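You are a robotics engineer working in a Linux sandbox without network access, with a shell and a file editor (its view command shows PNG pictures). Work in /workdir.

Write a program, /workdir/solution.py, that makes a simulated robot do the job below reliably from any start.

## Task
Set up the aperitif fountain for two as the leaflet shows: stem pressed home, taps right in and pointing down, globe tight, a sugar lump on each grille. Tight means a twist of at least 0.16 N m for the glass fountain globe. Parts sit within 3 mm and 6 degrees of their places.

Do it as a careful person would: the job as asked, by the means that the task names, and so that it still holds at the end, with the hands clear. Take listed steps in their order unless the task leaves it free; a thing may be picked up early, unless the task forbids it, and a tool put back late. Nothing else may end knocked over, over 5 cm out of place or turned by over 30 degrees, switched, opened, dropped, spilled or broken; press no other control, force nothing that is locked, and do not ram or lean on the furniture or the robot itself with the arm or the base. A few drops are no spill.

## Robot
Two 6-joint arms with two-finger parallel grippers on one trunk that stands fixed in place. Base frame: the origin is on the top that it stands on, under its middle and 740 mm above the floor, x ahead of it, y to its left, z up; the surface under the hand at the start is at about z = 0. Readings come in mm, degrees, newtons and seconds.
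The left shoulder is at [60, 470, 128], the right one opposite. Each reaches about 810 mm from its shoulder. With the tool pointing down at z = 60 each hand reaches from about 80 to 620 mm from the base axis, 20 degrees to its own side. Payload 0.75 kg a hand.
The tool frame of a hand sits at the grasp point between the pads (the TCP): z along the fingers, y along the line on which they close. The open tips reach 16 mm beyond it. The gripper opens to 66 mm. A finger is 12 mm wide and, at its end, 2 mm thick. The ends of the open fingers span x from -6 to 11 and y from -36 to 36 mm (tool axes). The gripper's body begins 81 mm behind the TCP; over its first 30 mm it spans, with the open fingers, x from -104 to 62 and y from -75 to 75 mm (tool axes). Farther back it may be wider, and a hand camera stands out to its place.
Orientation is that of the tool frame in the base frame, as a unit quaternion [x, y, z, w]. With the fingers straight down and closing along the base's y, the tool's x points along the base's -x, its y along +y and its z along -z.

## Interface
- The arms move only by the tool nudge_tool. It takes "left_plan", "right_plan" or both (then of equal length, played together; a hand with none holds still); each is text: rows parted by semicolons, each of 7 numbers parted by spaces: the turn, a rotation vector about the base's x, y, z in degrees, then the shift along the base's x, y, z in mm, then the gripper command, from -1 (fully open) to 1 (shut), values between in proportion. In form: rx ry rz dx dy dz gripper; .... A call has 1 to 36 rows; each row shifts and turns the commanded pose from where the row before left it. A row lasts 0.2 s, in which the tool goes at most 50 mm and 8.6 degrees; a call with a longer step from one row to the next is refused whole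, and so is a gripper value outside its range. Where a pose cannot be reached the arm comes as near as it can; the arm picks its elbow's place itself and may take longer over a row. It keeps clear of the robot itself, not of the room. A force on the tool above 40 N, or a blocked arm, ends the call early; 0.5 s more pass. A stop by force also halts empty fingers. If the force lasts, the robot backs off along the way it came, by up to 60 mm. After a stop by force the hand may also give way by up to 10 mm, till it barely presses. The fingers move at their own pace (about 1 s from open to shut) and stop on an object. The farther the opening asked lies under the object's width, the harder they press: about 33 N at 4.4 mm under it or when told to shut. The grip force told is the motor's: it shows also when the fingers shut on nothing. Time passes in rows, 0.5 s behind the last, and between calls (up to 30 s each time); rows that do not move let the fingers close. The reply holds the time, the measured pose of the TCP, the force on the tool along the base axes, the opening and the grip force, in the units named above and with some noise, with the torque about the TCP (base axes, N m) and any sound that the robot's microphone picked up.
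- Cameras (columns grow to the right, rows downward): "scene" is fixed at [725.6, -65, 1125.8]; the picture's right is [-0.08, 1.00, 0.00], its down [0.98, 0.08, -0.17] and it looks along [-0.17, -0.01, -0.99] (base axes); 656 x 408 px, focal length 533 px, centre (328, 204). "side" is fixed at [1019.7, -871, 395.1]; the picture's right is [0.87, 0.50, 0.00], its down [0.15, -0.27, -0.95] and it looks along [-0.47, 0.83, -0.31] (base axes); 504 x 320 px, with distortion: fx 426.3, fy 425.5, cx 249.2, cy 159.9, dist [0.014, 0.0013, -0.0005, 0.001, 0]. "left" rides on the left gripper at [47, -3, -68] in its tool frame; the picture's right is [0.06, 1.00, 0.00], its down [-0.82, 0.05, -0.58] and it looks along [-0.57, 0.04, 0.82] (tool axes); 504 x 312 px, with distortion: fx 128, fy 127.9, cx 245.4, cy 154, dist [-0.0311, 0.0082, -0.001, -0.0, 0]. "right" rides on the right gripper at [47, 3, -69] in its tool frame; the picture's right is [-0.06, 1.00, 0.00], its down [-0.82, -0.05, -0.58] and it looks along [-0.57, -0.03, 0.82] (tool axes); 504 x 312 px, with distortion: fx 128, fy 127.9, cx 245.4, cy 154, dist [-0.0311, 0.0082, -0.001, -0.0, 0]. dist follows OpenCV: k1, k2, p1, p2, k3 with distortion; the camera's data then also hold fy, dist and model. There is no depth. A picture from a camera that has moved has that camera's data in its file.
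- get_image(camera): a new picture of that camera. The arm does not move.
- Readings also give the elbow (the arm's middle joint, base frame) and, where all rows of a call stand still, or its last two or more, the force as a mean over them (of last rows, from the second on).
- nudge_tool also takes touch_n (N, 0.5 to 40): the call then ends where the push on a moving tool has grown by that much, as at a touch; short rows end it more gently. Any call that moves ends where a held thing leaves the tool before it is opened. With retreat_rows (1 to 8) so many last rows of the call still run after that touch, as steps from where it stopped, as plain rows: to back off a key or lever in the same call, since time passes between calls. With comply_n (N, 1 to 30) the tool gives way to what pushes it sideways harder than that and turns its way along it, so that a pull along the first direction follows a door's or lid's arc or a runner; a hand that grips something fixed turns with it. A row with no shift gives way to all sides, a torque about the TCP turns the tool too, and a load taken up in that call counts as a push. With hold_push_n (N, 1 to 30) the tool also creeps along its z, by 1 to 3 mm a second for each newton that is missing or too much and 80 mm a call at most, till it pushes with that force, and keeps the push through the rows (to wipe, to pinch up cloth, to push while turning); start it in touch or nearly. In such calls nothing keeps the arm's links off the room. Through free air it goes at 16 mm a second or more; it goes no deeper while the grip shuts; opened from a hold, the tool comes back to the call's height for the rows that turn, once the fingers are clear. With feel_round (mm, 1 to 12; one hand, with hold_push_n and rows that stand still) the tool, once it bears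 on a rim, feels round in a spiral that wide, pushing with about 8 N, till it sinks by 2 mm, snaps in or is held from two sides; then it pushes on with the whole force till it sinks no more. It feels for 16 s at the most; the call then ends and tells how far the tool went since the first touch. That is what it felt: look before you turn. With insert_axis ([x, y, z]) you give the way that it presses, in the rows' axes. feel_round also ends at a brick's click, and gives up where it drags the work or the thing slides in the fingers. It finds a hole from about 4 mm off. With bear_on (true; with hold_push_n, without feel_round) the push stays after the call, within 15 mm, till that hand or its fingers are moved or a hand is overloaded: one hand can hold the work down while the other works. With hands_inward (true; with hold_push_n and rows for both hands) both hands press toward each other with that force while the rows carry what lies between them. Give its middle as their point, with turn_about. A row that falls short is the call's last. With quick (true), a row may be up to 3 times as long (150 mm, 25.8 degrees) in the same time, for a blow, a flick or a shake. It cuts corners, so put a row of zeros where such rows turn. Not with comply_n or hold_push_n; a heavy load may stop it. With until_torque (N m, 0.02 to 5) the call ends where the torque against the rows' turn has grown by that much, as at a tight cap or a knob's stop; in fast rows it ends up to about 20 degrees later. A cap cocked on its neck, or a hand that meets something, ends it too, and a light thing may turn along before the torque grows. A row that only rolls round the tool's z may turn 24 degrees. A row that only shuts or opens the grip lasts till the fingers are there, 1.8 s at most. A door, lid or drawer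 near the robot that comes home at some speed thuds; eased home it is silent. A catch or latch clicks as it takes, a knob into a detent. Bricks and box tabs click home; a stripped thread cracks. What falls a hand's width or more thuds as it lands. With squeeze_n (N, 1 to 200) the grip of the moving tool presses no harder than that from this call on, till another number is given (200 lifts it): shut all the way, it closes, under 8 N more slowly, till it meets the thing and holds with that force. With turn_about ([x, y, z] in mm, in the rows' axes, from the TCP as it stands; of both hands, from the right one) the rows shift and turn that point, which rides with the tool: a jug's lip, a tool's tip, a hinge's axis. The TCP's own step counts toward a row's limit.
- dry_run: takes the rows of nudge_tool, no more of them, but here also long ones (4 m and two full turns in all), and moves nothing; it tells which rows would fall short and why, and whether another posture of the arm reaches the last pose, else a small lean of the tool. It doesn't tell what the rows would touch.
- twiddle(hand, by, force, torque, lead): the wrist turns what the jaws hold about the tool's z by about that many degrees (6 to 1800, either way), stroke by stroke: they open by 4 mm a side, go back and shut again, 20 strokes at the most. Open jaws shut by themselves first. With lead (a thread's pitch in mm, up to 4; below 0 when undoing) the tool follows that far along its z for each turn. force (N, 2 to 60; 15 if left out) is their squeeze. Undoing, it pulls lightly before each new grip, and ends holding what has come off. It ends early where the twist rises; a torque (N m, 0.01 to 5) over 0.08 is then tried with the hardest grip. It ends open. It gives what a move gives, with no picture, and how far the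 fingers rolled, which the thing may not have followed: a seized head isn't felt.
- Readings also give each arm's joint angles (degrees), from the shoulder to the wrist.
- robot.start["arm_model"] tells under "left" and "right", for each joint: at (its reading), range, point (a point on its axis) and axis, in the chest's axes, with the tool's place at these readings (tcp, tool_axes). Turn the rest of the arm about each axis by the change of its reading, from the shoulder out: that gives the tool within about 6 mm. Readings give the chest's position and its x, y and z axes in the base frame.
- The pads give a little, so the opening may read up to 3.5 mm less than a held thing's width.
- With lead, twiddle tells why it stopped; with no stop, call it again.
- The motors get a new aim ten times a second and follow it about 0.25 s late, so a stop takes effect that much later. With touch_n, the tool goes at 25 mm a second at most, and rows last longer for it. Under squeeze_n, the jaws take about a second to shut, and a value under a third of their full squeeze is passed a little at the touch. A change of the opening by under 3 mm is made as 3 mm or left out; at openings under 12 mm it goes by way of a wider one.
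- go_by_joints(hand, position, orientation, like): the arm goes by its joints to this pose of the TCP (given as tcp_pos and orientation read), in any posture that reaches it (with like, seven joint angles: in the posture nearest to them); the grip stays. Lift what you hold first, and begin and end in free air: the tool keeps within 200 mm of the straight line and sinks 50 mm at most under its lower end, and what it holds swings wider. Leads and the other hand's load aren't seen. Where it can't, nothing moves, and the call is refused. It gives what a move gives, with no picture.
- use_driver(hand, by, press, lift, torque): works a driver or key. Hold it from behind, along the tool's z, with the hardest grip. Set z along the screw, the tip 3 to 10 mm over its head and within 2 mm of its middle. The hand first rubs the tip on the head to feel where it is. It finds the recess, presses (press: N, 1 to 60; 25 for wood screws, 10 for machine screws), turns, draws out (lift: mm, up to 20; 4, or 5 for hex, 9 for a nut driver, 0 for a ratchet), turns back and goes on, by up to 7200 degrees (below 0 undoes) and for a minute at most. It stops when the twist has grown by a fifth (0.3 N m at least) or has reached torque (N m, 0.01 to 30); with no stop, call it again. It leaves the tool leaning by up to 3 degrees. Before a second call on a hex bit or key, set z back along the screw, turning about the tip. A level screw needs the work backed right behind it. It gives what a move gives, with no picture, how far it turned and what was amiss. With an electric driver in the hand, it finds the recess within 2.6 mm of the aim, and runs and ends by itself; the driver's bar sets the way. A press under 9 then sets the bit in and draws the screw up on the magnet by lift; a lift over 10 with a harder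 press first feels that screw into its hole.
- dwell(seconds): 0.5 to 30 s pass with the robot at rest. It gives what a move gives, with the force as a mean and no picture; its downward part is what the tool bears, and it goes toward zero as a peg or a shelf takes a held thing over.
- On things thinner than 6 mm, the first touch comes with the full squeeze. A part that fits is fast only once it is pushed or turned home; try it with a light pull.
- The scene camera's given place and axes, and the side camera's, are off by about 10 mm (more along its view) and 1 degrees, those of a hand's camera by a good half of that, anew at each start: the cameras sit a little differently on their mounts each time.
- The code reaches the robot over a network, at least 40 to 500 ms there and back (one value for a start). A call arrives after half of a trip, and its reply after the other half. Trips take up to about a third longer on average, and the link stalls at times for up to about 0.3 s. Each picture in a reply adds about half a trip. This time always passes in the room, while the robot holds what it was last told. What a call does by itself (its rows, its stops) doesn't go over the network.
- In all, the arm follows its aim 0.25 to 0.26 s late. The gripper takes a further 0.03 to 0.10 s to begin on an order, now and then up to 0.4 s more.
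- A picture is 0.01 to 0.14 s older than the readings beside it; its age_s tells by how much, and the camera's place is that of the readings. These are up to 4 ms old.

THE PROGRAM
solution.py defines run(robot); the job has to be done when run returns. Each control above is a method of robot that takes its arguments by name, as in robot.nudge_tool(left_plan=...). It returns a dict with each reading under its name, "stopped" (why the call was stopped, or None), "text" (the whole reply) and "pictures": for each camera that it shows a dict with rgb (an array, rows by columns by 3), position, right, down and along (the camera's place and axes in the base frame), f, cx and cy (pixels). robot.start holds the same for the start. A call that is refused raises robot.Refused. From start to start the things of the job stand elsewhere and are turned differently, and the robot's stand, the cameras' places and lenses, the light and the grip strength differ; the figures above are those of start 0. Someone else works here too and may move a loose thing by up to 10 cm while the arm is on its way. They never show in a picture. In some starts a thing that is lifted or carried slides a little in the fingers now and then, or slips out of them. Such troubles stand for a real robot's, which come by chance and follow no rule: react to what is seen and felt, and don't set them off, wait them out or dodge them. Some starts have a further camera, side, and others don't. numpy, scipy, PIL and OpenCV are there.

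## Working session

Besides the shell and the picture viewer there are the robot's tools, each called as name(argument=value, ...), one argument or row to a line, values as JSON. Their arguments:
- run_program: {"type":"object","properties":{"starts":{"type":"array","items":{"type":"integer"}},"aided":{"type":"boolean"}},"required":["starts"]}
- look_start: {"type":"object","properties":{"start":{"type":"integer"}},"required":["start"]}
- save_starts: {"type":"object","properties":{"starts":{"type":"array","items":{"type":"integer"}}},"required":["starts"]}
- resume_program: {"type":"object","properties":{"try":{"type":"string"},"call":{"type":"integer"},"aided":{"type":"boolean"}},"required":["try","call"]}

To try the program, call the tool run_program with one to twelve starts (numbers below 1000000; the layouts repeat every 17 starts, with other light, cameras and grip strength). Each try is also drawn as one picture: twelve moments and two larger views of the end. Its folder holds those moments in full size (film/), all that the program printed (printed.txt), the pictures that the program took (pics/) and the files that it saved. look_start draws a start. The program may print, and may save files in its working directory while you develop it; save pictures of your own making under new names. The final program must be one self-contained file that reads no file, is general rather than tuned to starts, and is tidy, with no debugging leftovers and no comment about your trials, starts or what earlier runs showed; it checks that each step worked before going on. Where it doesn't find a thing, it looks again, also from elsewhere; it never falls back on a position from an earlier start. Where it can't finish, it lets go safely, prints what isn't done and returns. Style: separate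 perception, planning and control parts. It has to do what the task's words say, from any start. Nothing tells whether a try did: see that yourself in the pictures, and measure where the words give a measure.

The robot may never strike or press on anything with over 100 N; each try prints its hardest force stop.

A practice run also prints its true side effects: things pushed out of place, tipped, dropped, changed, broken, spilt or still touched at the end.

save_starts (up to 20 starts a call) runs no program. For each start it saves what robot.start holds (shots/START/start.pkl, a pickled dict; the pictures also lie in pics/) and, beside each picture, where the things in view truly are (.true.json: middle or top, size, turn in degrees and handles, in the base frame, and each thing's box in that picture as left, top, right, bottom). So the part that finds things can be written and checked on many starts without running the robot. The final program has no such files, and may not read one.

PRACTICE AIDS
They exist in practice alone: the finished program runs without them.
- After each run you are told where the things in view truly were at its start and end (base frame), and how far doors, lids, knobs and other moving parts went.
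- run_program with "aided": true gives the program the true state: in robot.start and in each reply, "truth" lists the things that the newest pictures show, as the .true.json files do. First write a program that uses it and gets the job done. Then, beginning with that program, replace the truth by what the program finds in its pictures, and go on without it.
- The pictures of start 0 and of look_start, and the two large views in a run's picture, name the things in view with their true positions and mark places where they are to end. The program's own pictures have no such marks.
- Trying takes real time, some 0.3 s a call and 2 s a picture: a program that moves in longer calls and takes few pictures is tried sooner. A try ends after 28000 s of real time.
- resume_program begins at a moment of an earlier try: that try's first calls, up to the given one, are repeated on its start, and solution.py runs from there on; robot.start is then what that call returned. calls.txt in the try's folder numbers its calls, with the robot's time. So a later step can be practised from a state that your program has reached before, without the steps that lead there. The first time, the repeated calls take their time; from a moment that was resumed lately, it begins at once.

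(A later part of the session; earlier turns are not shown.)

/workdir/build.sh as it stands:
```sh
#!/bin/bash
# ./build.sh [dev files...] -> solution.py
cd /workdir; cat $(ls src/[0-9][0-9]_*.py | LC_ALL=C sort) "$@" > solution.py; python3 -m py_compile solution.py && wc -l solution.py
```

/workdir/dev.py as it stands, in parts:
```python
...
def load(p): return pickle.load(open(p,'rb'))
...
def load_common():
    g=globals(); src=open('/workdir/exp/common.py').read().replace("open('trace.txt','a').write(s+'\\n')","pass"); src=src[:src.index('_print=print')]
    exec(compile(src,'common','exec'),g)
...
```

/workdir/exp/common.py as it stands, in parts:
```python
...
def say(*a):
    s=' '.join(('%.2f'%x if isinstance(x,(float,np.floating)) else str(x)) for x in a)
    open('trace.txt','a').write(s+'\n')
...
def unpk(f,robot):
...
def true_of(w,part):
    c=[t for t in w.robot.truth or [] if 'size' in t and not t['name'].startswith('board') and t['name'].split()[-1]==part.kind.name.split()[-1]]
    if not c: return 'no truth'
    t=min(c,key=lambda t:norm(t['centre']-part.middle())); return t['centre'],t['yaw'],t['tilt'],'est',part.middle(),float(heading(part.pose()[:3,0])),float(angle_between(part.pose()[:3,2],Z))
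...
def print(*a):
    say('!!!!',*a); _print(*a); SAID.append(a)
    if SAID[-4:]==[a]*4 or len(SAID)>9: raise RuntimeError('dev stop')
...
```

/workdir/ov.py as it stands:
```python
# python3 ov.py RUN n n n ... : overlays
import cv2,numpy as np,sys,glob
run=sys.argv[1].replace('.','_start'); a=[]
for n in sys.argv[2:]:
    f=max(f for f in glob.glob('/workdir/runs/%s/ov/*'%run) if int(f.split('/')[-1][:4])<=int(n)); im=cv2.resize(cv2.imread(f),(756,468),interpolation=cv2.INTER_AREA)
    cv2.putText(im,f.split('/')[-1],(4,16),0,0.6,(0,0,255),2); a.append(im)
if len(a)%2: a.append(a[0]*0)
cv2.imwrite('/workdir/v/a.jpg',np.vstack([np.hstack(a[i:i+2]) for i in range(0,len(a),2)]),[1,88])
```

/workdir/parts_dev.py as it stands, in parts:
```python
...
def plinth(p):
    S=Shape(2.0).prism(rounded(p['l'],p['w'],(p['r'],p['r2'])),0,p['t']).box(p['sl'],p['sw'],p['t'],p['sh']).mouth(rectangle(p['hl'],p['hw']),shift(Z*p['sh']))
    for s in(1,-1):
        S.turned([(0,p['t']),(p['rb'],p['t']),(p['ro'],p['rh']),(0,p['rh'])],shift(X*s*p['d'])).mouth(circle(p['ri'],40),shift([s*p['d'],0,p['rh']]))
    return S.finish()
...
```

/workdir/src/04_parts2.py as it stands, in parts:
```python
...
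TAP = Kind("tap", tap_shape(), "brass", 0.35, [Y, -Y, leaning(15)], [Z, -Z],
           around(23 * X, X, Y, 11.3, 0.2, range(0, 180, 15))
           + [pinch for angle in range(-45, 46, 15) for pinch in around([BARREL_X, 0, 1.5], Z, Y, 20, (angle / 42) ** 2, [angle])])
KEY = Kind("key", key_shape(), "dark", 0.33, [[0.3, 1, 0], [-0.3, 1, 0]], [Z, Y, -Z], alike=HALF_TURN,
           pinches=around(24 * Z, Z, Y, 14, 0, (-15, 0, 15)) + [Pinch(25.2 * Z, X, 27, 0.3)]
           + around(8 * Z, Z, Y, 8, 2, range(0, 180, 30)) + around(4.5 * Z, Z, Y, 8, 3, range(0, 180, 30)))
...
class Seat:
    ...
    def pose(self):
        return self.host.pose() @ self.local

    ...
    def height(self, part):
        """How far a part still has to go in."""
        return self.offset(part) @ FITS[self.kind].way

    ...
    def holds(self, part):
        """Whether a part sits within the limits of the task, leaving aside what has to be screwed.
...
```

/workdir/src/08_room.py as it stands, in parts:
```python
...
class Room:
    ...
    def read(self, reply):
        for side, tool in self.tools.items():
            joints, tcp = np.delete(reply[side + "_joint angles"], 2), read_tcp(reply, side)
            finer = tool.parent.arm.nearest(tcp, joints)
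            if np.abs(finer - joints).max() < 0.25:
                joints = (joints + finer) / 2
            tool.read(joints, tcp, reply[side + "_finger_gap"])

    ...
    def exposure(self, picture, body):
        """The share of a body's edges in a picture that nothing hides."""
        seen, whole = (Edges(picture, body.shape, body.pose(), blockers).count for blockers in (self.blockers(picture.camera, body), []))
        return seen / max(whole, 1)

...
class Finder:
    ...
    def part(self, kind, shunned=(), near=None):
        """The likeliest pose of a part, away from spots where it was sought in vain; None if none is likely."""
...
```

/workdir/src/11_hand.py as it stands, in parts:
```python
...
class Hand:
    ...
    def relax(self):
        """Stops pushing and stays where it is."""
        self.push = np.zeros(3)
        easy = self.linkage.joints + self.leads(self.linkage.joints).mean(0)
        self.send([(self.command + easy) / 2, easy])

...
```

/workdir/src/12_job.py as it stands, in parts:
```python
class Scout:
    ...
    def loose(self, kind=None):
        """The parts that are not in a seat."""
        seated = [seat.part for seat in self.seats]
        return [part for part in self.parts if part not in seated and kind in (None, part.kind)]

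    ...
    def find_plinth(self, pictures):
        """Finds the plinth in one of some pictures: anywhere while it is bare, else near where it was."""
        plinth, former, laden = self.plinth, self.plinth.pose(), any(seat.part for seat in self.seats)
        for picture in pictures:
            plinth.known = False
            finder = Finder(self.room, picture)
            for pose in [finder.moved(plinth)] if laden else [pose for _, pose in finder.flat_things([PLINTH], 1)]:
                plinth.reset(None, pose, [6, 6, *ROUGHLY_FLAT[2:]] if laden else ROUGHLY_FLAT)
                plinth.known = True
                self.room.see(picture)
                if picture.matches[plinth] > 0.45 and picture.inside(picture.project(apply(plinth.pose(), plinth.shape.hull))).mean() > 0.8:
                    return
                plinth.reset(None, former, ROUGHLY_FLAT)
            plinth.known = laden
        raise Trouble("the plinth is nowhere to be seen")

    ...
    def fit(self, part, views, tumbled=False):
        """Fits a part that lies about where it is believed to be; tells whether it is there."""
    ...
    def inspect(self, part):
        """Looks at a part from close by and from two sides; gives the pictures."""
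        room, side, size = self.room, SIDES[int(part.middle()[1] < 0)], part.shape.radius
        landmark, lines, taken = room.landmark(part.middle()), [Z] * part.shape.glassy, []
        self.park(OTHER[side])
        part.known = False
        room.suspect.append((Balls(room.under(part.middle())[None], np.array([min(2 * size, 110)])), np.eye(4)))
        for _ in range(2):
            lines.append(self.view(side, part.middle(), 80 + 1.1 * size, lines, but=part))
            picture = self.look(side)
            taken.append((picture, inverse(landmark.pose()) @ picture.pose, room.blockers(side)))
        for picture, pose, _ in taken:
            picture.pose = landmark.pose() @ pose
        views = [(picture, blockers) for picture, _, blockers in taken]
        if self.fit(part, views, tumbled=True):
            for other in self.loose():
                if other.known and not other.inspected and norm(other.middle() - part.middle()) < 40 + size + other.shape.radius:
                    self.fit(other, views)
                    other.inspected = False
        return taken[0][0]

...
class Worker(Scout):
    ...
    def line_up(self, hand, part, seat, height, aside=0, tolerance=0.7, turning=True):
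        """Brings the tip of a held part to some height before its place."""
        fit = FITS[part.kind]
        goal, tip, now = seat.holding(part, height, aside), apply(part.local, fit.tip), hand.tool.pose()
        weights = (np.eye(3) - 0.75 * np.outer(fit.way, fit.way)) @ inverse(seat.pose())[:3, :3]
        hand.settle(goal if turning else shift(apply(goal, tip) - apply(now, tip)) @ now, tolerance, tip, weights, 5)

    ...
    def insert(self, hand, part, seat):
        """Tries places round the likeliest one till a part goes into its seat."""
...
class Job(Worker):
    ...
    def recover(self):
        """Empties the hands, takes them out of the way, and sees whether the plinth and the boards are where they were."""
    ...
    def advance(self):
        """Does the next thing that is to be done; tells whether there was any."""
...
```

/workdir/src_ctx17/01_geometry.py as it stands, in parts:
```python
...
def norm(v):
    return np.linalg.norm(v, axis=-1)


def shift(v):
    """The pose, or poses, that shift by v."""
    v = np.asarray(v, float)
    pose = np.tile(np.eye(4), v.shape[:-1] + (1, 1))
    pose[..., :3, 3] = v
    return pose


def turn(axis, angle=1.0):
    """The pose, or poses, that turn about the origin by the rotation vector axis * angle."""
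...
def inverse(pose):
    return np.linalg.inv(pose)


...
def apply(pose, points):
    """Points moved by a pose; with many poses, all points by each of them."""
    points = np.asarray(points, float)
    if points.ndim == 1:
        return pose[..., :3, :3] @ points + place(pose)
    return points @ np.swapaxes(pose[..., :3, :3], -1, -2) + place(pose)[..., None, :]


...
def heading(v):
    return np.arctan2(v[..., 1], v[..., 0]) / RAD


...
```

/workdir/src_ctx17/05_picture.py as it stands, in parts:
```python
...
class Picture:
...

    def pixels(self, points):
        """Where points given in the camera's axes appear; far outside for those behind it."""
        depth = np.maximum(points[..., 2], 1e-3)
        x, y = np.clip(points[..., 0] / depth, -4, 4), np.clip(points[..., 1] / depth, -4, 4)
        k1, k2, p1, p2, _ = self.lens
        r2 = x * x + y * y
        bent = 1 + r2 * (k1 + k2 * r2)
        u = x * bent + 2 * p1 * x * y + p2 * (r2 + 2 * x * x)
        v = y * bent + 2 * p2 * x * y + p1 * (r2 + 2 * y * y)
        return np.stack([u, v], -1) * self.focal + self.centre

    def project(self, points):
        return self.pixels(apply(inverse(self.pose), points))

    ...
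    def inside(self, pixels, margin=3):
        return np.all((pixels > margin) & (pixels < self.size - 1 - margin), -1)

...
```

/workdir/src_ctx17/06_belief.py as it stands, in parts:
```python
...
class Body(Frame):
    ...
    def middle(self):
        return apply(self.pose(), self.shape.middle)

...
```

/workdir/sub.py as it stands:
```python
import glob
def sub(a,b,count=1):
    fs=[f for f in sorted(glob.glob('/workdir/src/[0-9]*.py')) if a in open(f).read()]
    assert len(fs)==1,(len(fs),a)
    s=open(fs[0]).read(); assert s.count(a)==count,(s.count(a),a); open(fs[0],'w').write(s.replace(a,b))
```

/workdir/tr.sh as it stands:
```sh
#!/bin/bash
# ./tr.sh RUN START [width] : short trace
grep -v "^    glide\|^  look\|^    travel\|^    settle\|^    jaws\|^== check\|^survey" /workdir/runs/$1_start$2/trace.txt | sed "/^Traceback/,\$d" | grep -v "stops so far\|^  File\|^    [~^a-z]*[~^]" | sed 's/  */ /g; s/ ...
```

```bash
cd /workdir && ./tr.sh 044 145 150 | sed -n '110,163p'; export OMP_NUM_THREADS=1; python3 ov.py 044.138 77 79 271 269
```

```text
choose tap right cost 1.20 width 11.30 tilt 90.20 xup 0.00
lifted 434 tap [ 0. 0.4 0.5 -0.3 -0.8 -0.5] 0.54 [463, -342, 61] 19 90 est [ 465.77 -338.81 62.16] 18.71 90.61
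 measured 441 [502, -46, 160] -24 1 est [503.73 -41.26 160.55] -24.89 0.14
 measured 445 [497, -41, 161] -24 2 est [498.41 -36.56 161.39] -23.97 0.68
 pressed 451 left 5.78 push 3 
 measured 455 [499, -44, 161] -26 1 est [499.81 -39.56 161.39] -26.74 0.37
 pressed 461 left 6.42 push 3 
 measured 465 [499, -44, 158] -25 2 est [500.44 -39.2 159.21] -26.66 0.66
 pressed 474 left 6.48 push 3 
 measured 478 [498, -44, 159] -24 2 est [499.27 -39.21 159.91] -25.49 0.76
 pressed 483 left 6.59 push 3 
 measured 488 [498, -44, 160] -25 2 est [499.71 -39.57 161.12] -25.67 0.33
 pressed 494 left 6.49 push 3 
 measured 498 [499, -42, 160] -24 2 est [500.1 -37.27 160.45] -25.53 0.50
 pressed 505 left 6.64 push 3 
 measured 509 [497, -44, 160] -24 2 est [498.79 -38.98 160.92] -25.19 1.13
 pressed 516 left 6.28 push 3 
 measured 520 [498, -43, 160] -24 3 est [499.13 -38.09 160.37] -25.61 0.88
 pressed 525 left 6.63 push 3 
 measured 530 [498, -44, 161] -24 3 est [499.19 -39.38 162.02] -24.83 0.37
 pressed 535 left 6.44 push 3 
 measured 539 [497, -43, 161] -25 3 est [498.42 -38.31 161.46] -25.63 0.35
 pressed 545 left 6.58 push 3 
 measured 549 [498, -43, 158] -25 2 est [498.6 -38.95 159.3 ] -25.77 0.56
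 pressed 556 left 5.35 push 3 
 measured 560 [499, -43, 159] -25 2 est [500.32 -38.76 159.83] -25.80 0.37
 pressed 571 left 6.48 push 3 
 measured 576 [499, -43, 160] -25 2 est [499.23 -39.93 160.95] -26.92 0.34
 pressed 586 left 4.89 push 3 
 measured 590 [498, -42, 159] -24 2 est [499.47 -37.94 159.97] -25.02 0.45
 pressed 598 left 6.46 push 3 
 measured 602 [497, -44, 160] -24 2 est [498.96 -39.31 160.67] -24.91 0.16
 pressed 607 left 6.60 push 3 
!!!! Trouble: the tap does not go in.
 pressed 625 left 4.20 push 1.50 
put down 628 [476, -212, 44] 120 88 est [ 476.91 -208.61 16.28] 120.10 89.76
 slow fit_lying 12s
 fit 634 tap True 0.40 [476, -212, 17] 120 90 est [ 476.61 -208.19 18.03] 121.04 90.25
choose tap right cost 1.02 width 11.30 tilt 90.19 xup 0.00
 REFIT 642 tap [-0. 0. -0.1 -0.3 0.3 -0.1]
lifted 642 tap [-1.8 0.1 1. -5.2 -0.3 -1.7] 0.45 [476, -213, 60] 120 89 est [ 476.07 -209.09 57.92] 120.17 86.97
 measured 648 [502, -46, 159] -28 1 est [503.42 -42.55 158.6 ] -26.58 0.74
 measured 651 [496, -41, 160] -27 1 est [496.85 -38.23 159.29] -26.46 1.17
 pressed 661 left 5.06 push 3 
 measured 665 [499, -41, 162] -25 2 est [499.8 -36.79 162.66] -24.37 0.40
 pressed 671 left 5.84 push 3 
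 measured 675 [499, -44, 160] -27 2 est [499.55 -40.41 160.54] -26.40 0.14
 pressed 686 left -0.41 push 3 
 pressed 696 left 1.91 push 6 
home 696 [ 0.31 0.49 0.12 -0.12 0.12 -0.25] False
 measured 699 [477, -33, 160] -28 1 est [477.77 -28.74 160.7 ] -27.37 0.30
inside 699 [ 0.34 1.13 0.14 0.13 -0.23 -1.18]
CONFIRM 704 tap True [-0.1 0.2 0.3 -0.1 1.1 -0.1] [477, -33, 159] -28 2 plinth [439, -14, 19] -27.00
 slow fit_lying 9s
```

View /workdir/v/a.jpg

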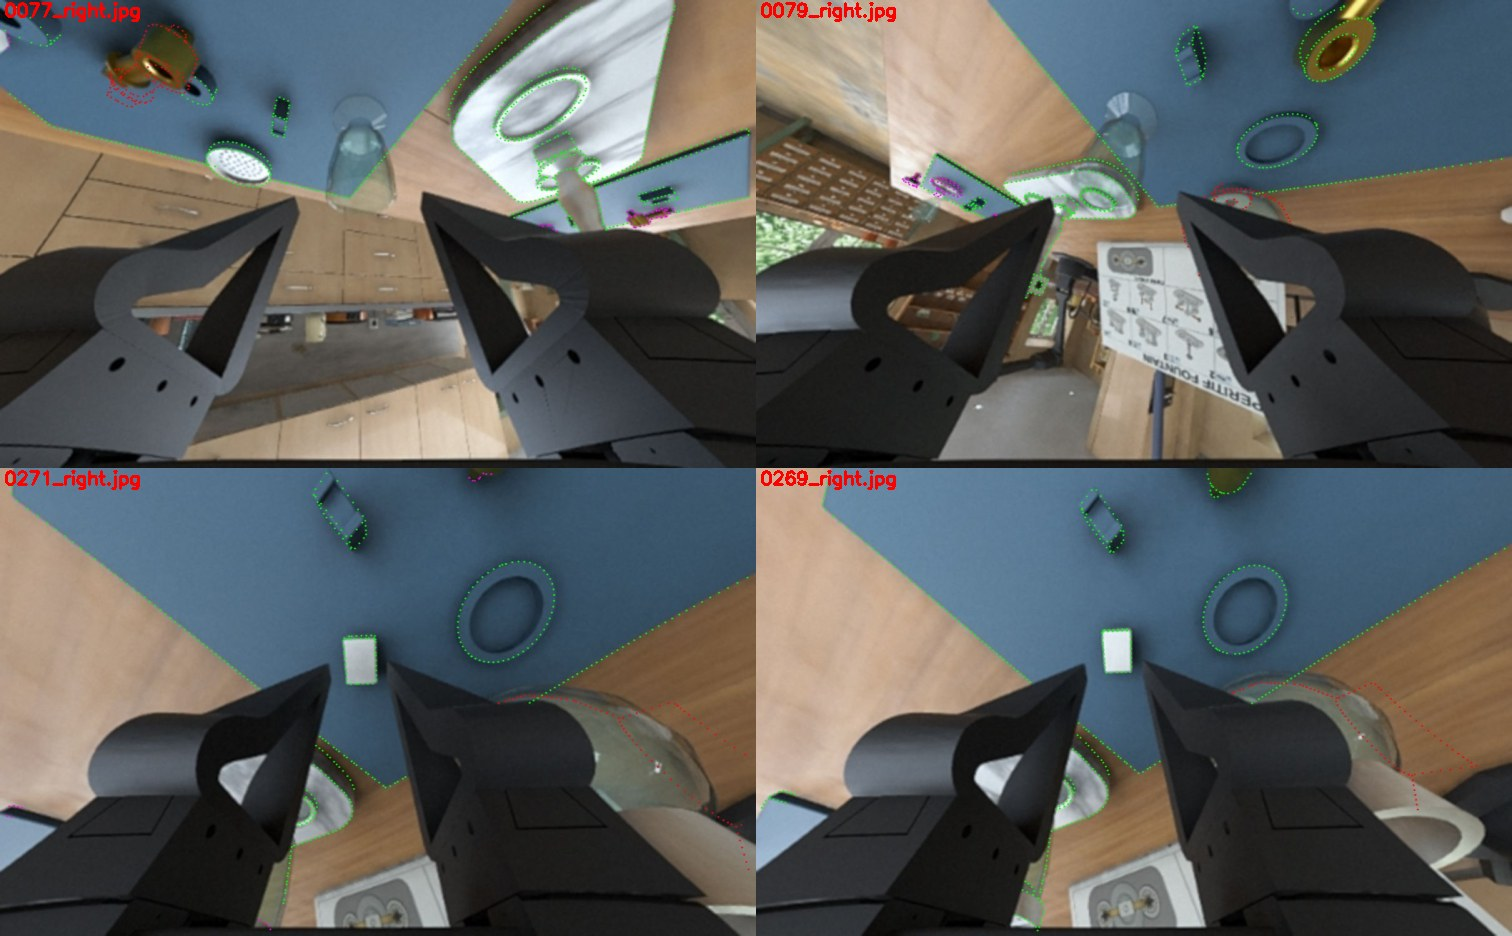

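```bash
cd /workdir && export OMP_NUM_THREADS=1; python3 - <<'E'
import sys; sys.path.insert(0,'/workdir')
from sub import sub
sub('''    def pixels(self, points):
        """Where points given''','''    def frames(self, body):
        """The share of a body that lies within its borders."""
        return self.inside(self.project(apply(body.pose(), body.shape.hull))).mean()

    def pixels(self, points):
        """Where points given''')
sub('''picture.inside(picture.project(apply(plinth.pose(), plinth.shape.hull))).mean() > 0.8''','''picture.frames(plinth) > 0.8''')
sub('''            for other in self.loose():
                if other.known and not other.inspected and norm(other.middle() - part.middle()) < 40 + size + other.shape.radius:
                    self.fit(other, views)
''','''            for other in (other for other in self.loose() if other.known and not other.inspected):
                near = norm(other.middle() - part.middle()) < 40 + size + other.shape.radius
                if near and max(picture.frames(other) * room.exposure(picture, other) for picture, _ in views) > 0.65:
                    self.fit(other, views)
''')
E
cat endchk.py; python3 endchk.py 044; python3 endchk.py 038
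```

```text
import pickle,glob,sys,numpy as np
def wrap(a,p=180): return (a+p/2)%p-p/2
for run in sorted(sum([glob.glob('runs/%s_start*'%r) for r in sys.argv[1:]],[])):
    try: L=pickle.load(open(run+'/log.pkl','rb'))
    except Exception: continue
    last={}
    for n,name,k,r in L:
        if name=='get_image' and 'truth' in r:
            th=r['truth'] if isinstance(r['truth'],list) else r['truth']['things']
            names={t['name'] for t in th}
            p=[t for t in th if t['name'].endswith('plinth') and 'size' in t]
            if not p: continue
            p=p[0]; a=np.radians(p['yaw']); R=np.array([[np.cos(a),np.sin(a)],[-np.sin(a),np.cos(a)]])
            for t in th:
                if 'size' in t and not t['name'].startswith('board') and not t['name'].endswith('plinth'):
                    xy=R@(np.array(t['centre'][:2])-p['centre'][:2])
                    last[t['name'].split()[-1],int(xy[0]>0) if t['name'].split()[-1] not in('stem','globe') else 0,abs(abs(xy[0])-55)<30 and abs(xy[1])<10 or np.hypot(*xy)<10]=(xy,t['centre'][2],wrap(t['yaw']-p['yaw']),t['tilt'],n)
    out=[]
    for kind,x0,z0 in (('stem',0,104),('glass',70,61),('grille',70,103),('lump',70,110),('tap',42,159),('key',70,176),('globe',0,228)):
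        for (k,s,ok),(xy,z,yaw,tilt,n) in sorted(last.items()):
            if k==kind and ok:
                d=np.array([abs(xy[0])-x0,xy[1],z-z0]); e=np.linalg.norm(d); y=yaw if kind in('stem','lump','tap','key') else 0
                out.append('%s %.1f/%d/%d%s'%(kind[:2] if kind!='globe' else 'GB',e,y,tilt,'!' if e>2.7 or abs(y)>4 or tilt>4 else ''))
    print(run[5:].replace('_start','.'),' '.join(out))
044.137 st 0.0/2/0 gl 0.4/0/0 gl 0.9/0/0 gr 0.4/0/0 gr 0.7/0/0 lu 0.9/1/0 lu 1.6/0/0 ta 0.4/0/2 ta 1.2/1/2 ke 0.7/-2/2 ke 1.0/0/2 GB 2.2/0/0
044.138 st 0.0/0/0 gl 0.2/0/0 gl 1.5/0/0 gr 0.9/0/0 gr 1.5/0/0 lu 1.2/0/0 lu 1.5/0/0 ta 0.7/0/2 ta 0.5/0/2 ke 1.4/-3/2 ke 0.2/1/2 GB 1.4/0/0
044.139 st 0.0/0/0 gl 0.8/0/0 gl 1.3/0/0 gr 1.7/0/0 gr 1.3/0/0 lu 0.8/1/0 lu 1.3/-1/0 ta 0.9/-2/2 ta 0.6/1/2 ke 2.1/-2/2 ke 1.0/3/2 GB 1.4/0/0
044.140 st 0.0/1/0 gl 1.3/0/0 gl 0.2/0/0 gr 1.3/0/0 gr 1.0/0/0 lu 1.8/0/0 lu 1.3/0/0 ta 0.8/0/2 ta 0.8/1/2 ke 1.3/1/2 ke 1.0/0/2 GB 1.0/0/0
044.141 st 0.0/0/0 gl 0.1/0/0 gl 0.1/0/0 gr 0.1/0/0 gr 0.1/0/0 lu 1.4/2/0 lu 1.0/1/0 ta 0.6/-1/2 ta 0.4/1/2 ke 1.0/-3/2 ke 0.9/1/2 GB 2.2/0/0
044.142 st 0.0/0/0 gl 0.7/0/0 gl 0.6/0/0 gr 0.9/0/0 gr 0.6/0/0 lu 0.9/0/0 lu 0.8/1/0 ta 0.5/-1/2 ta 0.9/1/2 ke 1.6/-4/2 ke 1.7/-2/2 GB 1.4/0/0
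044.143 st 0.0/-1/0 gl 1.1/0/0 gl 0.5/0/0 gr 1.1/0/0 gr 1.1/0/0 lu 0.5/0/0 lu 1.2/0/0 ta 0.3/0/2 ta 0.9/-1/2 ke 0.5/1/2 ke 1.2/1/2 GB 1.4/0/0
044.144 st 0.0/0/0 gl 0.8/0/0
044.145 st 0.0/1/0 gl 0.7/0/0 gl 0.9/0/0 gr 1.6/0/0 gr 0.9/0/0 lu 1.0/1/0 lu 0.7/1/0 ta 1.2/2/2 ta 0.4/0/2 ke 3.2/0/2! ke 0.4/0/2 GB 2.0/0/0
044.146 st 0.0/-1/0 gl 0.4/0/0 gl 1.5/0/0 gr 1.5/0/0 gr 0.8/0/0 lu 0.8/1/0 lu 1.3/-1/0 ta 0.9/0/2 ta 0.6/0/2 ke 0.8/-1/2 ke 1.0/0/2 GB 1.4/0/0
044.147 st 0.0/0/0 gl 0.8/0/0 gl 0.6/0/0 gr 0.8/0/0 gr 1.5/0/0 lu 1.7/-1/0 lu 1.7/0/0 ta 0.7/0/2 ta 0.9/-1/2 ke 0.9/3/2 ke 0.8/-3/2 GB 2.0/0/0
044.148 st 0.0/0/0 gl 0.7/0/0 gl 0.8/0/0 gr 0.7/0/0 gr 0.8/0/0 lu 1.7/0/0 lu 1.5/1/0 ta 0.8/1/2 ta 1.2/1/2 ke 0.8/0/2 ke 2.2/0/2 GB 1.4/0/0
038.108 st 0.0/0/0 gl 1.1/0/0 gl 0.2/0/0 gr 0.8/0/0 gr 1.1/0/0 lu 0.2/0/0 lu 1.8/-1/0 ta 1.3/-1/2 ta 1.3/-2/2 ke 2.4/-2/2 ke 2.1/0/2 GB 2.0/0/0
038.111 st 0.0/0/0 gl 1.1/0/0 gl 0.6/0/0 gr 0.4/0/0 gr 1.6/0/0 lu 0.9/-1/0 lu 0.4/-1/0 ta 0.3/1/2 ta 1.0/1/2 ke 1.6/1/2 ke 1.1/0/2 GB 1.0/0/0
038.113 st 0.0/0/0 gl 0.7/0/0 gl 0.7/0/0 gr 0.8/0/0 gr 0.6/0/0 lu 2.6/0/0 lu 1.6/-1/180! ta 0.3/-1/2 ta 0.8/2/2 ke 1.5/-1/2 ke 1.7/0/2 GB 1.0/0/0
038.114 st 0.0/2/0 gl 0.2/0/0 gl 0.9/0/0 gr 0.2/0/0 gr 2.0/0/0 lu 1.2/0/0 lu 1.9/0/0 ta 1.2/1/2 ta 1.9/3/2 ke 1.5/4/2 ke 3.6/3/2! GB 1.4/0/0
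038.116 st 0.0/-2/0 gl 1.1/0/0 gl 0.6/0/0 gr 0.6/0/0 gr 0.6/0/0 lu 1.3/-1/0 lu 2.0/0/0 ta 2.2/-3/2 ta 2.2/-4/2 ke 3.9/-2/2! ke 4.9/-7/2! GB 1.4/0/0
038.118 st 0.0/0/0 gl 1.1/0/0 gl 0.6/0/0 gr 2.0/0/0 gr 1.3/0/0 lu 2.0/1/0 lu 1.3/1/0 ta 0.5/1/2 ta 1.0/-1/2 ke 1.0/4/2 ke 1.2/0/2 GB 2.0/0/0
038.119 st 0.0/2/0 gl 0.4/0/0 gl 1.3/0/0 gr 0.9/0/0 gr 1.8/0/0 lu 1.9/-1/0 lu 0.9/0/0 ta 1.2/1/2 ta 0.6/0/2 ke 1.8/-1/2 ke 0.7/0/2 GB 1.4/0/0
038.120 st 0.0/2/0 gl 0.9/0/0 gl 0.8/0/0 gr 0.2/0/0 gr 0.8/0/0 lu 0.2/1/0 lu 0.9/0/0 ta 1.0/1/2 ta 1.9/3/2 ke 1.2/-5/2! ke 4.0/-1/2! GB 2.0/0/0
038.121 st 0.0/0/0 gl 0.8/0/0 gl 1.5/0/0 gr 1.0/0/0 gr 0.5/0/0 lu 1.3/1/0 lu 0.5/1/0 ta 1.3/-1/2 ta 0.8/0/2 ke 2.3/-2/2 ke 1.3/0/2 GB 36.3/0/18!
038.122 st 0.0/1/0 gl 0.2/0/0 gl 1.2/0/0 gr 0.2/0/0 gr 0.2/0/0 lu 1.2/1/0 lu 0.9/1/0 ta 0.6/0/2 ta 1.4/2/2 ke 1.2/2/2 ke 3.7/1/2! GB 1.0/0/0
038.123 st 0.0/1/0 gl 1.3/0/0 gl 2.0/0/0 gr 2.1/0/0 gr 2.0/0/0 lu 2.1/1/0 lu 2.3/0/0 ta 1.4/3/2 ta 0.8/1/2 ke 4.1/3/2! ke 2.0/1/2 GB 1.0/0/0
038.124 st 0.0/-1/0 gl 1.2/0/0 gl 1.3/0/0 gr 0.4/0/0 gr 1.3/0/0 lu 1.0/0/0 lu 4.1/-2/0! ta 1.4/-2/2 ta 0.5/1/2 ke 2.0/1/2 ke 0.6/-17/2! GB 6.2/0/0!
```

```bash
cd /workdir && export OMP_NUM_THREADS=1; cat > t8.py <<'E'
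exec(open('/workdir/dev.py').read()); load_common()
for d in sorted(glob.glob('/workdir/runs/044_start*')):
    if '144' in d: continue
    run=d.split('/')[-1]
    n,w=unpk(sorted(glob.glob(d+'/ck/*'))[-1],None)
    L=load(d+'/log.pkl'); tr={}
    for m,name,k,r in L:
        if name=='get_image' and 'truth' in r:
            th=r['truth'] if isinstance(r['truth'],list) else r['truth']['things']
            p=[t for t in th if t['name'].endswith('plinth') and 'size' in t]
            for t in th:
                if p and 'size' in t and t['name'].endswith('key') and t['centre'][2]>170:
                    P=shift(p[0]['centre'])@turn(Z,p[0]['yaw']); 
                    if P[:3,0]@w.plinth.pose()[:3,0]<0: P=P@turn(Z,180)
                    v=apply(inverse(P),np.array(t['centre'])); tr[v[0]>0]=v[:2]
    o=[]
    for s in w.seats:
        if s.kind is KEY:
            e=apply(inverse(w.plinth.pose()),s.part.middle()); o.append('est %s true %s'%(e[:2].round(1),tr[e[0]>0].round(1)))
    print(run,*o,'stem yaw %.1f'%heading((inverse(w.plinth.pose())@w.seats[0].part.pose())[:2,0]))
E
python3 t8.py; sed -n '/^choose key left/,/CONFIRM/p' runs/044_start145/trace.txt | tail -32 | cut -c1-190
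```

```text
044_start137 est [-71.2  -0.8] true [-70.7  -0.1] est [70.4  0. ] true [70.2  1. ] stem yaw 1.9
044_start138 est [70.5 -0.9] true [70.   0.2] est [-70.6  -0.4] true [-71.2   0.6] stem yaw -0.2
044_start139 est [-70.5   1.4] true [-71.3   1.7] est [70.8 -0.2] true [70.9  0.5] stem yaw -0.0
044_start140 est [-71.2  -0.9] true [-70.2  -1.3] est [70.8  0.7] true [70.8  0.5] stem yaw 0.9
044_start141 est [70.6  0.1] true [70.5  0.8] est [-71.3   1.6] true [-70.8   0.6] stem yaw -1.0
044_start142 est [70.8  1.2] true [70.2  1.7] est [-71.5   1.4] true [-71.3   0.9] stem yaw -0.3
044_start143 est [70.1  0.5] true [70.9 -0.8] est [-70.3   0.5] true [-69.9   0.5] stem yaw 0.3
044_start145 est [-70.   -2.6] true [-70.2  -3.2] est [71.3 -1.2] true [69.8 -0.4] stem yaw 0.1
044_start146 est [-70.1   0. ] true [-70.6   0.5] est [71.5  0.3] true [70.9  0.5] stem yaw -0.2
044_start147 est [70.8 -0.6] true [69.9 -0.8] est [-70.1  -0.3] true [-70.8   0.4] stem yaw 0.3
044_start148 est [-71.3  -0. ] true [-70.3  -0.8] est [70.6  1.9] true [70.7  2.1] stem yaw -0.0
    glide 798 l miss [ 1.   0.2 -0.1  0.1 -0.2  0. ] push 1.50 F [-1.2  0.8  1.1] T [-0.06  0.    0.07] gap 26.70 sur [-0.1   1.15  0.46  0.3   0.17 -0.16]
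    glide 799 l miss [ 1.   0.1  1.1  0.3 -0.1  0. ] push 1.50 F [-1.   2.7  3. ] T [ 0.03  0.11 -0.11] gap 26.70 sur [ 0.12  0.94  0.85  0.48 -0.41 -0.55]
    glide 800 l miss [ 1.1  0.4  2.   0.  -0.3  0.1] push 1.50 F [ 6.  -2.   1.1] T [ 0.09  0.06 -0.11] gap 26.70 sur [ 0.17 -1.2   0.69  0.41 -0.28 -0.35]
    glide 801 l miss [ 1.4  0.6 -3.4  0.5 -0.1  0. ] push 3.00 F [0.8 1.2 1.2] T [ 0.04  0.06 -0.08] gap 26.70 sur [ 0.09  0.92  0.44  0.51 -0.12 -0.26]
  pressed 801 left -4.41 push 3.00 
    glide 802 l miss [-0.2 -0.9  0.2  0.3 -0.1 -0.1] push 0.00 F [0.5 0.3 1.7] T [ 0.07  0.04 -0.08] gap 26.70 sur [-0.22  1.06  0.73  0.45 -0.28 -0.51]
    glide 803 l miss [ 0.1 -0.5  2.2  0.2 -0.   0. ] push 0.00 F [ 4.7 -1.7  0.1] T [ 0.07  0.03 -0.07] gap 26.70 sur [-0.22 -1.21  0.81  0.44 -0.39 -0.8 ]
    glide 804 l miss [-0.2 -0.8  2.5 -0.  -0.3 -0.2] push 0.00 F [-0.9  1.6  3. ] T [ 0.13  0.07 -0.06] gap 26.70 sur [-0.2   1.24  0.79  0.3  -0.32 -0.25]
    glide 805 l miss [-0.7 -0.8  1.6 -0.1 -0.1 -0.1] push 1.50 F [-2.4  2.7  5. ] T [ 0.    0.02 -0.03] gap 26.70 sur [-0.21  1.31  0.49  0.19 -0.23 -0.3 ]
    glide 806 l miss [-0.8 -0.9  2.8 -0.1 -0.1 -0. ] push 1.50 F [-0.6  1.3  6. ] T [ 0.12  0.   -0.09] gap 26.70 sur [-0.21  1.37  0.61  0.11 -0.25 -0.43]
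    glide 807 l miss [-1.  -1.2  2.7 -0.2  0.  -0.1] push 3.00 F [0.  2.6 9.1] T [ 0.1   0.03 -0.09] gap 26.70 sur [-0.22  1.36  0.49 -0.02 -0.24 -0.33]
    glide 808 l miss [-0.7 -1.   2.7 -0.2 -0.  -0.2] push 4.50 F [-4.5  3.5  9.5] T [-0.05 -0.06  0.08] gap 26.70 sur [-0.2   1.3   0.61 -0.21 -0.37 -0.33]
    glide 809 l miss [-0.8 -0.9  2.9 -0.3 -0.1 -0.4] push 6.00 F [-1.9  2.1 11.5] T [ 0.02 -0.03 -0.05] gap 26.70 sur [-0.18  1.28  0.76 -0.21 -0.45 -0.07]
    glide 810 l miss [-1.2 -1.   2.2 -0.4 -0.2 -0.3] push 7.50 F [ 0.9  0.5 14. ] T [-0.01  0.02 -0.1 ] gap 26.70 sur [-0.19  1.34  0.41 -0.28 -0.25  0.34]
    glide 811 l miss [-1.1 -1.   2.9 -0.1 -0.  -0. ] push 7.50 F [-5.   2.9 11.7] T [-0.06 -0.08 -0.02] gap 26.70 sur [-0.23  1.44  0.45 -0.21 -0.21 -0.06]
    glide 812 l miss [-1.1 -1.   3.  -0.2 -0.1 -0.3] push 8.00 F [-4.1  2.4 12.1] T [-0.04 -0.11  0.09] gap 26.70 sur [-0.24  1.4   0.56 -0.12 -0.31 -0.28]
  pressed 812 left 1.27 push 8.00 
home 812 [-0.45 -0.59 -1.25  0.11  0.17 -0.25] False
  look 814 left board:0.61 board:0.88 plinth:0.79 grille:0.80 stem:0.56 globe:0.19 tap:0.66 tap:0.59 lump:0.72 key:0.61 key:0.45 (1.7s)
  look 815 right board:0.76 plinth:0.57 grille:0.40 stem:0.24 tap:0.60 glass:0.05 lump:0.65 key:0.38 (2.0s)
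  measured 815 [376.0, 16.0, 176.0] -27.00 1 est [376.89  19.83 176.08] 154.14 1.88
inside 815 [-0.7  -1.    1.08 -1.51 -0.06 -0.71]
    jaws 817 (35.7,) gap 35.70 grip 0.10
    glide 818 l miss [-0.3 -1.6  0.7  0.1 -0.2  0.2] push 0.00 F [-0.2 -0.6 -2.1] T [-0.07 -0.04  0.07] gap 35.70 sur [-0.33 -1.27 -0.08  0.11  0.33 -0.23]
  look 819 left board:0.55 board:0.87 plinth:0.72 grille:0.59 stem:0.62 globe:0.22 tap:0.56 tap:0.61 lump:0.73 lump:0.70 key:0.56 key:0.57 (2.0s)
  look 820 right board:0.77 plinth:0.58 grille:0.40 stem:0.30 tap:0.57 glass:0.15 lump:0.69 key:0.44 (2.2s)
    travel 822 r q [ -0. -20. 100.   0.  90.  -0.] miss 
    travel 823 l q [ 34.  28.  75.  57.  77. 113.] miss 
  look 824 left board:0.69 board:0.84 plinth:0.67 grille:0.53 grille:0.45 stem:0.45 globe:0.13 tap:0.59 glass:0.16 lump:0.81 lump:0.71 key:0.56 (1.3s)
    travel 825 l q [ 34.  28.  75.  57.  77. 114.] miss 
  look 826 left board:0.62 board:0.85 plinth:0.67 grille:0.57 grille:0.45 stem:0.46 globe:0.15 tap:0.59 glass:0.21 lump:0.80 lump:0.74 key:0.58 (1.7s)
CONFIRM 826 key True [-0.2  0.1  0.2  0.2 -0.6 -0.6] [376.0, 16.0, 176.0] -27.00 2 plinth [439.0, -14.0, 19.0] -27.00
```

```bash
cd /workdir && export OMP_NUM_THREADS=1; python3 - <<'E'
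import sys; sys.path.insert(0,'/workdir')
from sub import sub
sub('''        if part.kind is KEY:    # it takes its tap along, which has some play, to over the middle of the glass
            in_plinth = inverse(self.plinth.pose()) @ seat.pose()
            aside = aside * X - np.clip(in_plinth[1, 3], -2, 2) * in_plinth[1, :3]
''','''        if part.kind is KEY:    # it takes its tap along, which has some play, to over the middle of the glass
            aside = aside * X - np.clip(self.off_line(seat), -2.5, 2.5)
            if norm(self.off_line(seat)) > 1.3:
                hand.relax()
                self.line_up(hand, part, seat, max(seat.height(part), 1), aside)
''')
sub('''    def press_home(self, hand, part, seat):''','''    def off_line(self, seat):
        """Where a seat is from the upright plane along the plinth's middle, in its own axes."""
        in_plinth = inverse(self.plinth.pose()) @ seat.pose()
        return in_plinth[1, 3] * in_plinth[1, :3]

    def press_home(self, hand, part, seat):''')
sub('''        seat.done = bool(sightings) and seat.holds(part) and not seat.unscrewed
''','''        in_line = seat.kind is not KEY or seat.mendings > 1 or norm(self.off_line(seat)) < 2.3
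        seat.done = bool(sightings) and seat.holds(part) and in_line and not seat.unscrewed
''')
E
ls runs/044_start145/ck | tail -8; echo /workdir/runs/044_start145/ck/0826_next.pkl > exp/resume.txt; cat > exp/stop1.py <<'E'
def main(w):
    def show(): say('LINE',[w.off_line(s).round(1) for s in w.seats if s.kind is KEY],[true_of(w,s.part)[:2] for s in w.seats if s.kind in(KEY,TAP)],true_of(w,w.plinth)[:2])
    show()
    for s in w.seats:
        if s.kind is KEY and norm(w.off_line(s))>1.5: s.done=False
    for _ in range(4):
        if all(s.done for s in w.seats if s.kind is KEY): break
        try: w.advance()
        except Trouble as e: say('!!!!',e); w.recover()
        show()
E
./build.sh exp/common.py exp/stop1.py
```

```text
0630_next.pkl
0704_next.pkl
0770_next.pkl
0826_next.pkl
0854_next.pkl
0908_next.pkl
1158_next.pkl
1192_next.pkl
3067 solution.py
```

resume_program(
  try="044_start145",
  call=826,
  aided=true,
)

```text
start 145: the program ran to its end; ended at 1575 s after 32 calls; force stops 0; side effects: none; picture: runs/046_start145/film.png
truly, at the start (base frame, mm): marble fountain plinth middle [479.0, -17.0, 19.0], turned -10.0 degrees; aperitif glass middle [496.0, -152.0, 49.0], turned 179.0 degrees; sugar grille middle [613.0, -261.0, 16.0], turned 171.0 degrees; sugar lump middle [629.0, -384.0, 14.0], turned 114.0 degrees; brass fountain tap middle [458.0, -356.0, 18.0], turned 50.0 degrees; black tap key middle [596.0, -462.0, 15.0], turned -41.0 degrees; aperitif glass middle [669.0, 196.0, 46.0], turned -110.0 degrees; sugar grille middle [610.0, 338.0, 16.0], turned -100.0 degrees; sugar lump middle [630.0, 415.0, 14.0], turned -138.0 degrees; brass fountain tap middle [530.0, 245.0, 18.0], turned -90.0 degrees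; black tap key middle [491.0, 402.0, 23.0], turned -39.0 degrees; fountain stem middle [413.0, 217.0, 20.0], turned 124.0 degrees; glass fountain globe middle [343.0, -304.0, 52.0], turned 147.0 degrees; aperitif fountain leaflet middle [175.0, 90.0, 133.0], turned 88.0 degrees; board with fountain globe middle [506.0, -291.0, 15.0], turned 90.0 degrees; board with fountain stem middle [533.0, 321.0, 15.0], turned 82.0 degrees
truly, at the end (base frame, mm): marble fountain plinth middle [439.0, -14.0, 19.0], turned -27.0 degrees; aperitif glass middle [502.0, -44.0, 61.0], turned -178.0 degrees; sugar grille middle [501.0, -44.0, 103.0], turned -170.0 degrees; sugar lump middle [502.0, -44.0, 110.0], turned 154.0 degrees; brass fountain tap middle [477.0, -32.0, 159.0], turned -26.0 degrees; black tap key middle [502.0, -45.0, 176.0], turned -27.0 degrees; aperitif glass middle [376.0, 18.0, 61.0], turned 176.0 degrees; sugar grille middle [376.0, 19.0, 103.0], turned -99.0 degrees; sugar lump middle [377.0, 18.0, 110.0], turned 154.0 degrees; brass fountain tap middle [402.0, 6.0, 159.0], turned 152.0 degrees; black tap key middle [377.0, 19.0, 176.0], turned -26.0 degrees; fountain stem middle [439.0, -14.0, 104.0], turned -26.0 degrees; glass fountain globe middle [343.0, -304.0, 52.0], turned 147.0 degrees; aperitif fountain leaflet middle [175.0, 90.0, 133.0], turned 88.0 degrees; striped t-shirt middle [326.0, -576.0, 31.0], its own corners (two of the hem, then the upper outer ends) [[292.0, -548.0, 2.0], [350.0, -559.0, 1.0], [412.0, -544.0, 1.0], [278.0, -613.0, 1.0]], the middle of its top edge [391.0, -595.0, 19.0], 20% lying open; board with fountain globe middle [506.0, -291.0, 15.0], turned 90.0 degrees
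```

```bash
cd /workdir && export OMP_NUM_THREADS=1
rm -rf src_ctx18; cp -r src src_ctx18; (timeout 500 python3 mock.py "[4,7]" > m1.txt 2>&1 &); timeout 500 python3 mock.py "[8,9]" > m2.txt 2>&1; sleep 15; tail -n 5 m1.txt m2.txt | cut -c1-250; ./build.sh exp/common.py
```

```text
==> m1.txt <==
The fountain is set up.
4 pli:r0.1 ste:l0.6 gla:l0.0 gla:r0.0 gri:r0.6 gri:l0.6 lum:r1.6 lum:l2.2 tap:r0.1 tap:l0.4 key:r1.2 gauge r4/30/91 r4/45/91 key:l2.4 gauge l3/36/91 l4/45/91 gauge l3/36/91 l4/45/91 gauge r4/30/91 r4/45/91 glo:r0.1 gauge l3/36/91 l4/45/91 gauge r4/30
The fountain is set up.
7 pli:r0.3 ste:l0.5D ste:l0.2 gla:l0.0 gla:r1.0 gri:r0.6 gri:l1.3 lum:l1.4 lum:r1.7 tap:l0.0 tap:r1.7 key:l0.5 gauge l4/29/90 l5/45/91 key:r2.0 gauge l8/40/120 l1/45/121 gauge l4/29/90 l5/45/91 gauge l8/40/120 l1/45/121 glo:r0.0 gauge l4/36/90 l11/36

==> m2.txt <==
The fountain is set up.
8 pli:l0.3 ste:l0.9 gla:l0.0 gla:r0.0 gri:l0.4 gri:r0.6 lum:l2.1 lum:r2.2 tap:r0.2 tap:l1.1 key:l0.5 gauge l6/30/91 l1/46/91 key:r1.3 gauge l5/30/91 l1/46/91 gauge l6/30/91 l1/46/91 gauge l7/36/91 l1/46/91 glo:r0.0 gauge l5/30/91 l9/45/91 gauge l7/36
The fountain is set up.
9 pli:r0.1 ste:l2.4 gla:r0.0 gla:l0.0 gri:l0.6 gri:r0.6 lum:l1.5 lum:r3.4 tap:l0.0 tap:r0.7 key:r0.5 gauge r4/36/91 r4/46/91 key:l1.1 gauge l4/30/91 l7/45/91 gauge l4/30/91 l7/45/91 gauge r4/36/91 r4/46/91 glo:r0.0 gauge l4/30/91 l7/45/91 gauge r4/36
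3057 solution.py
```

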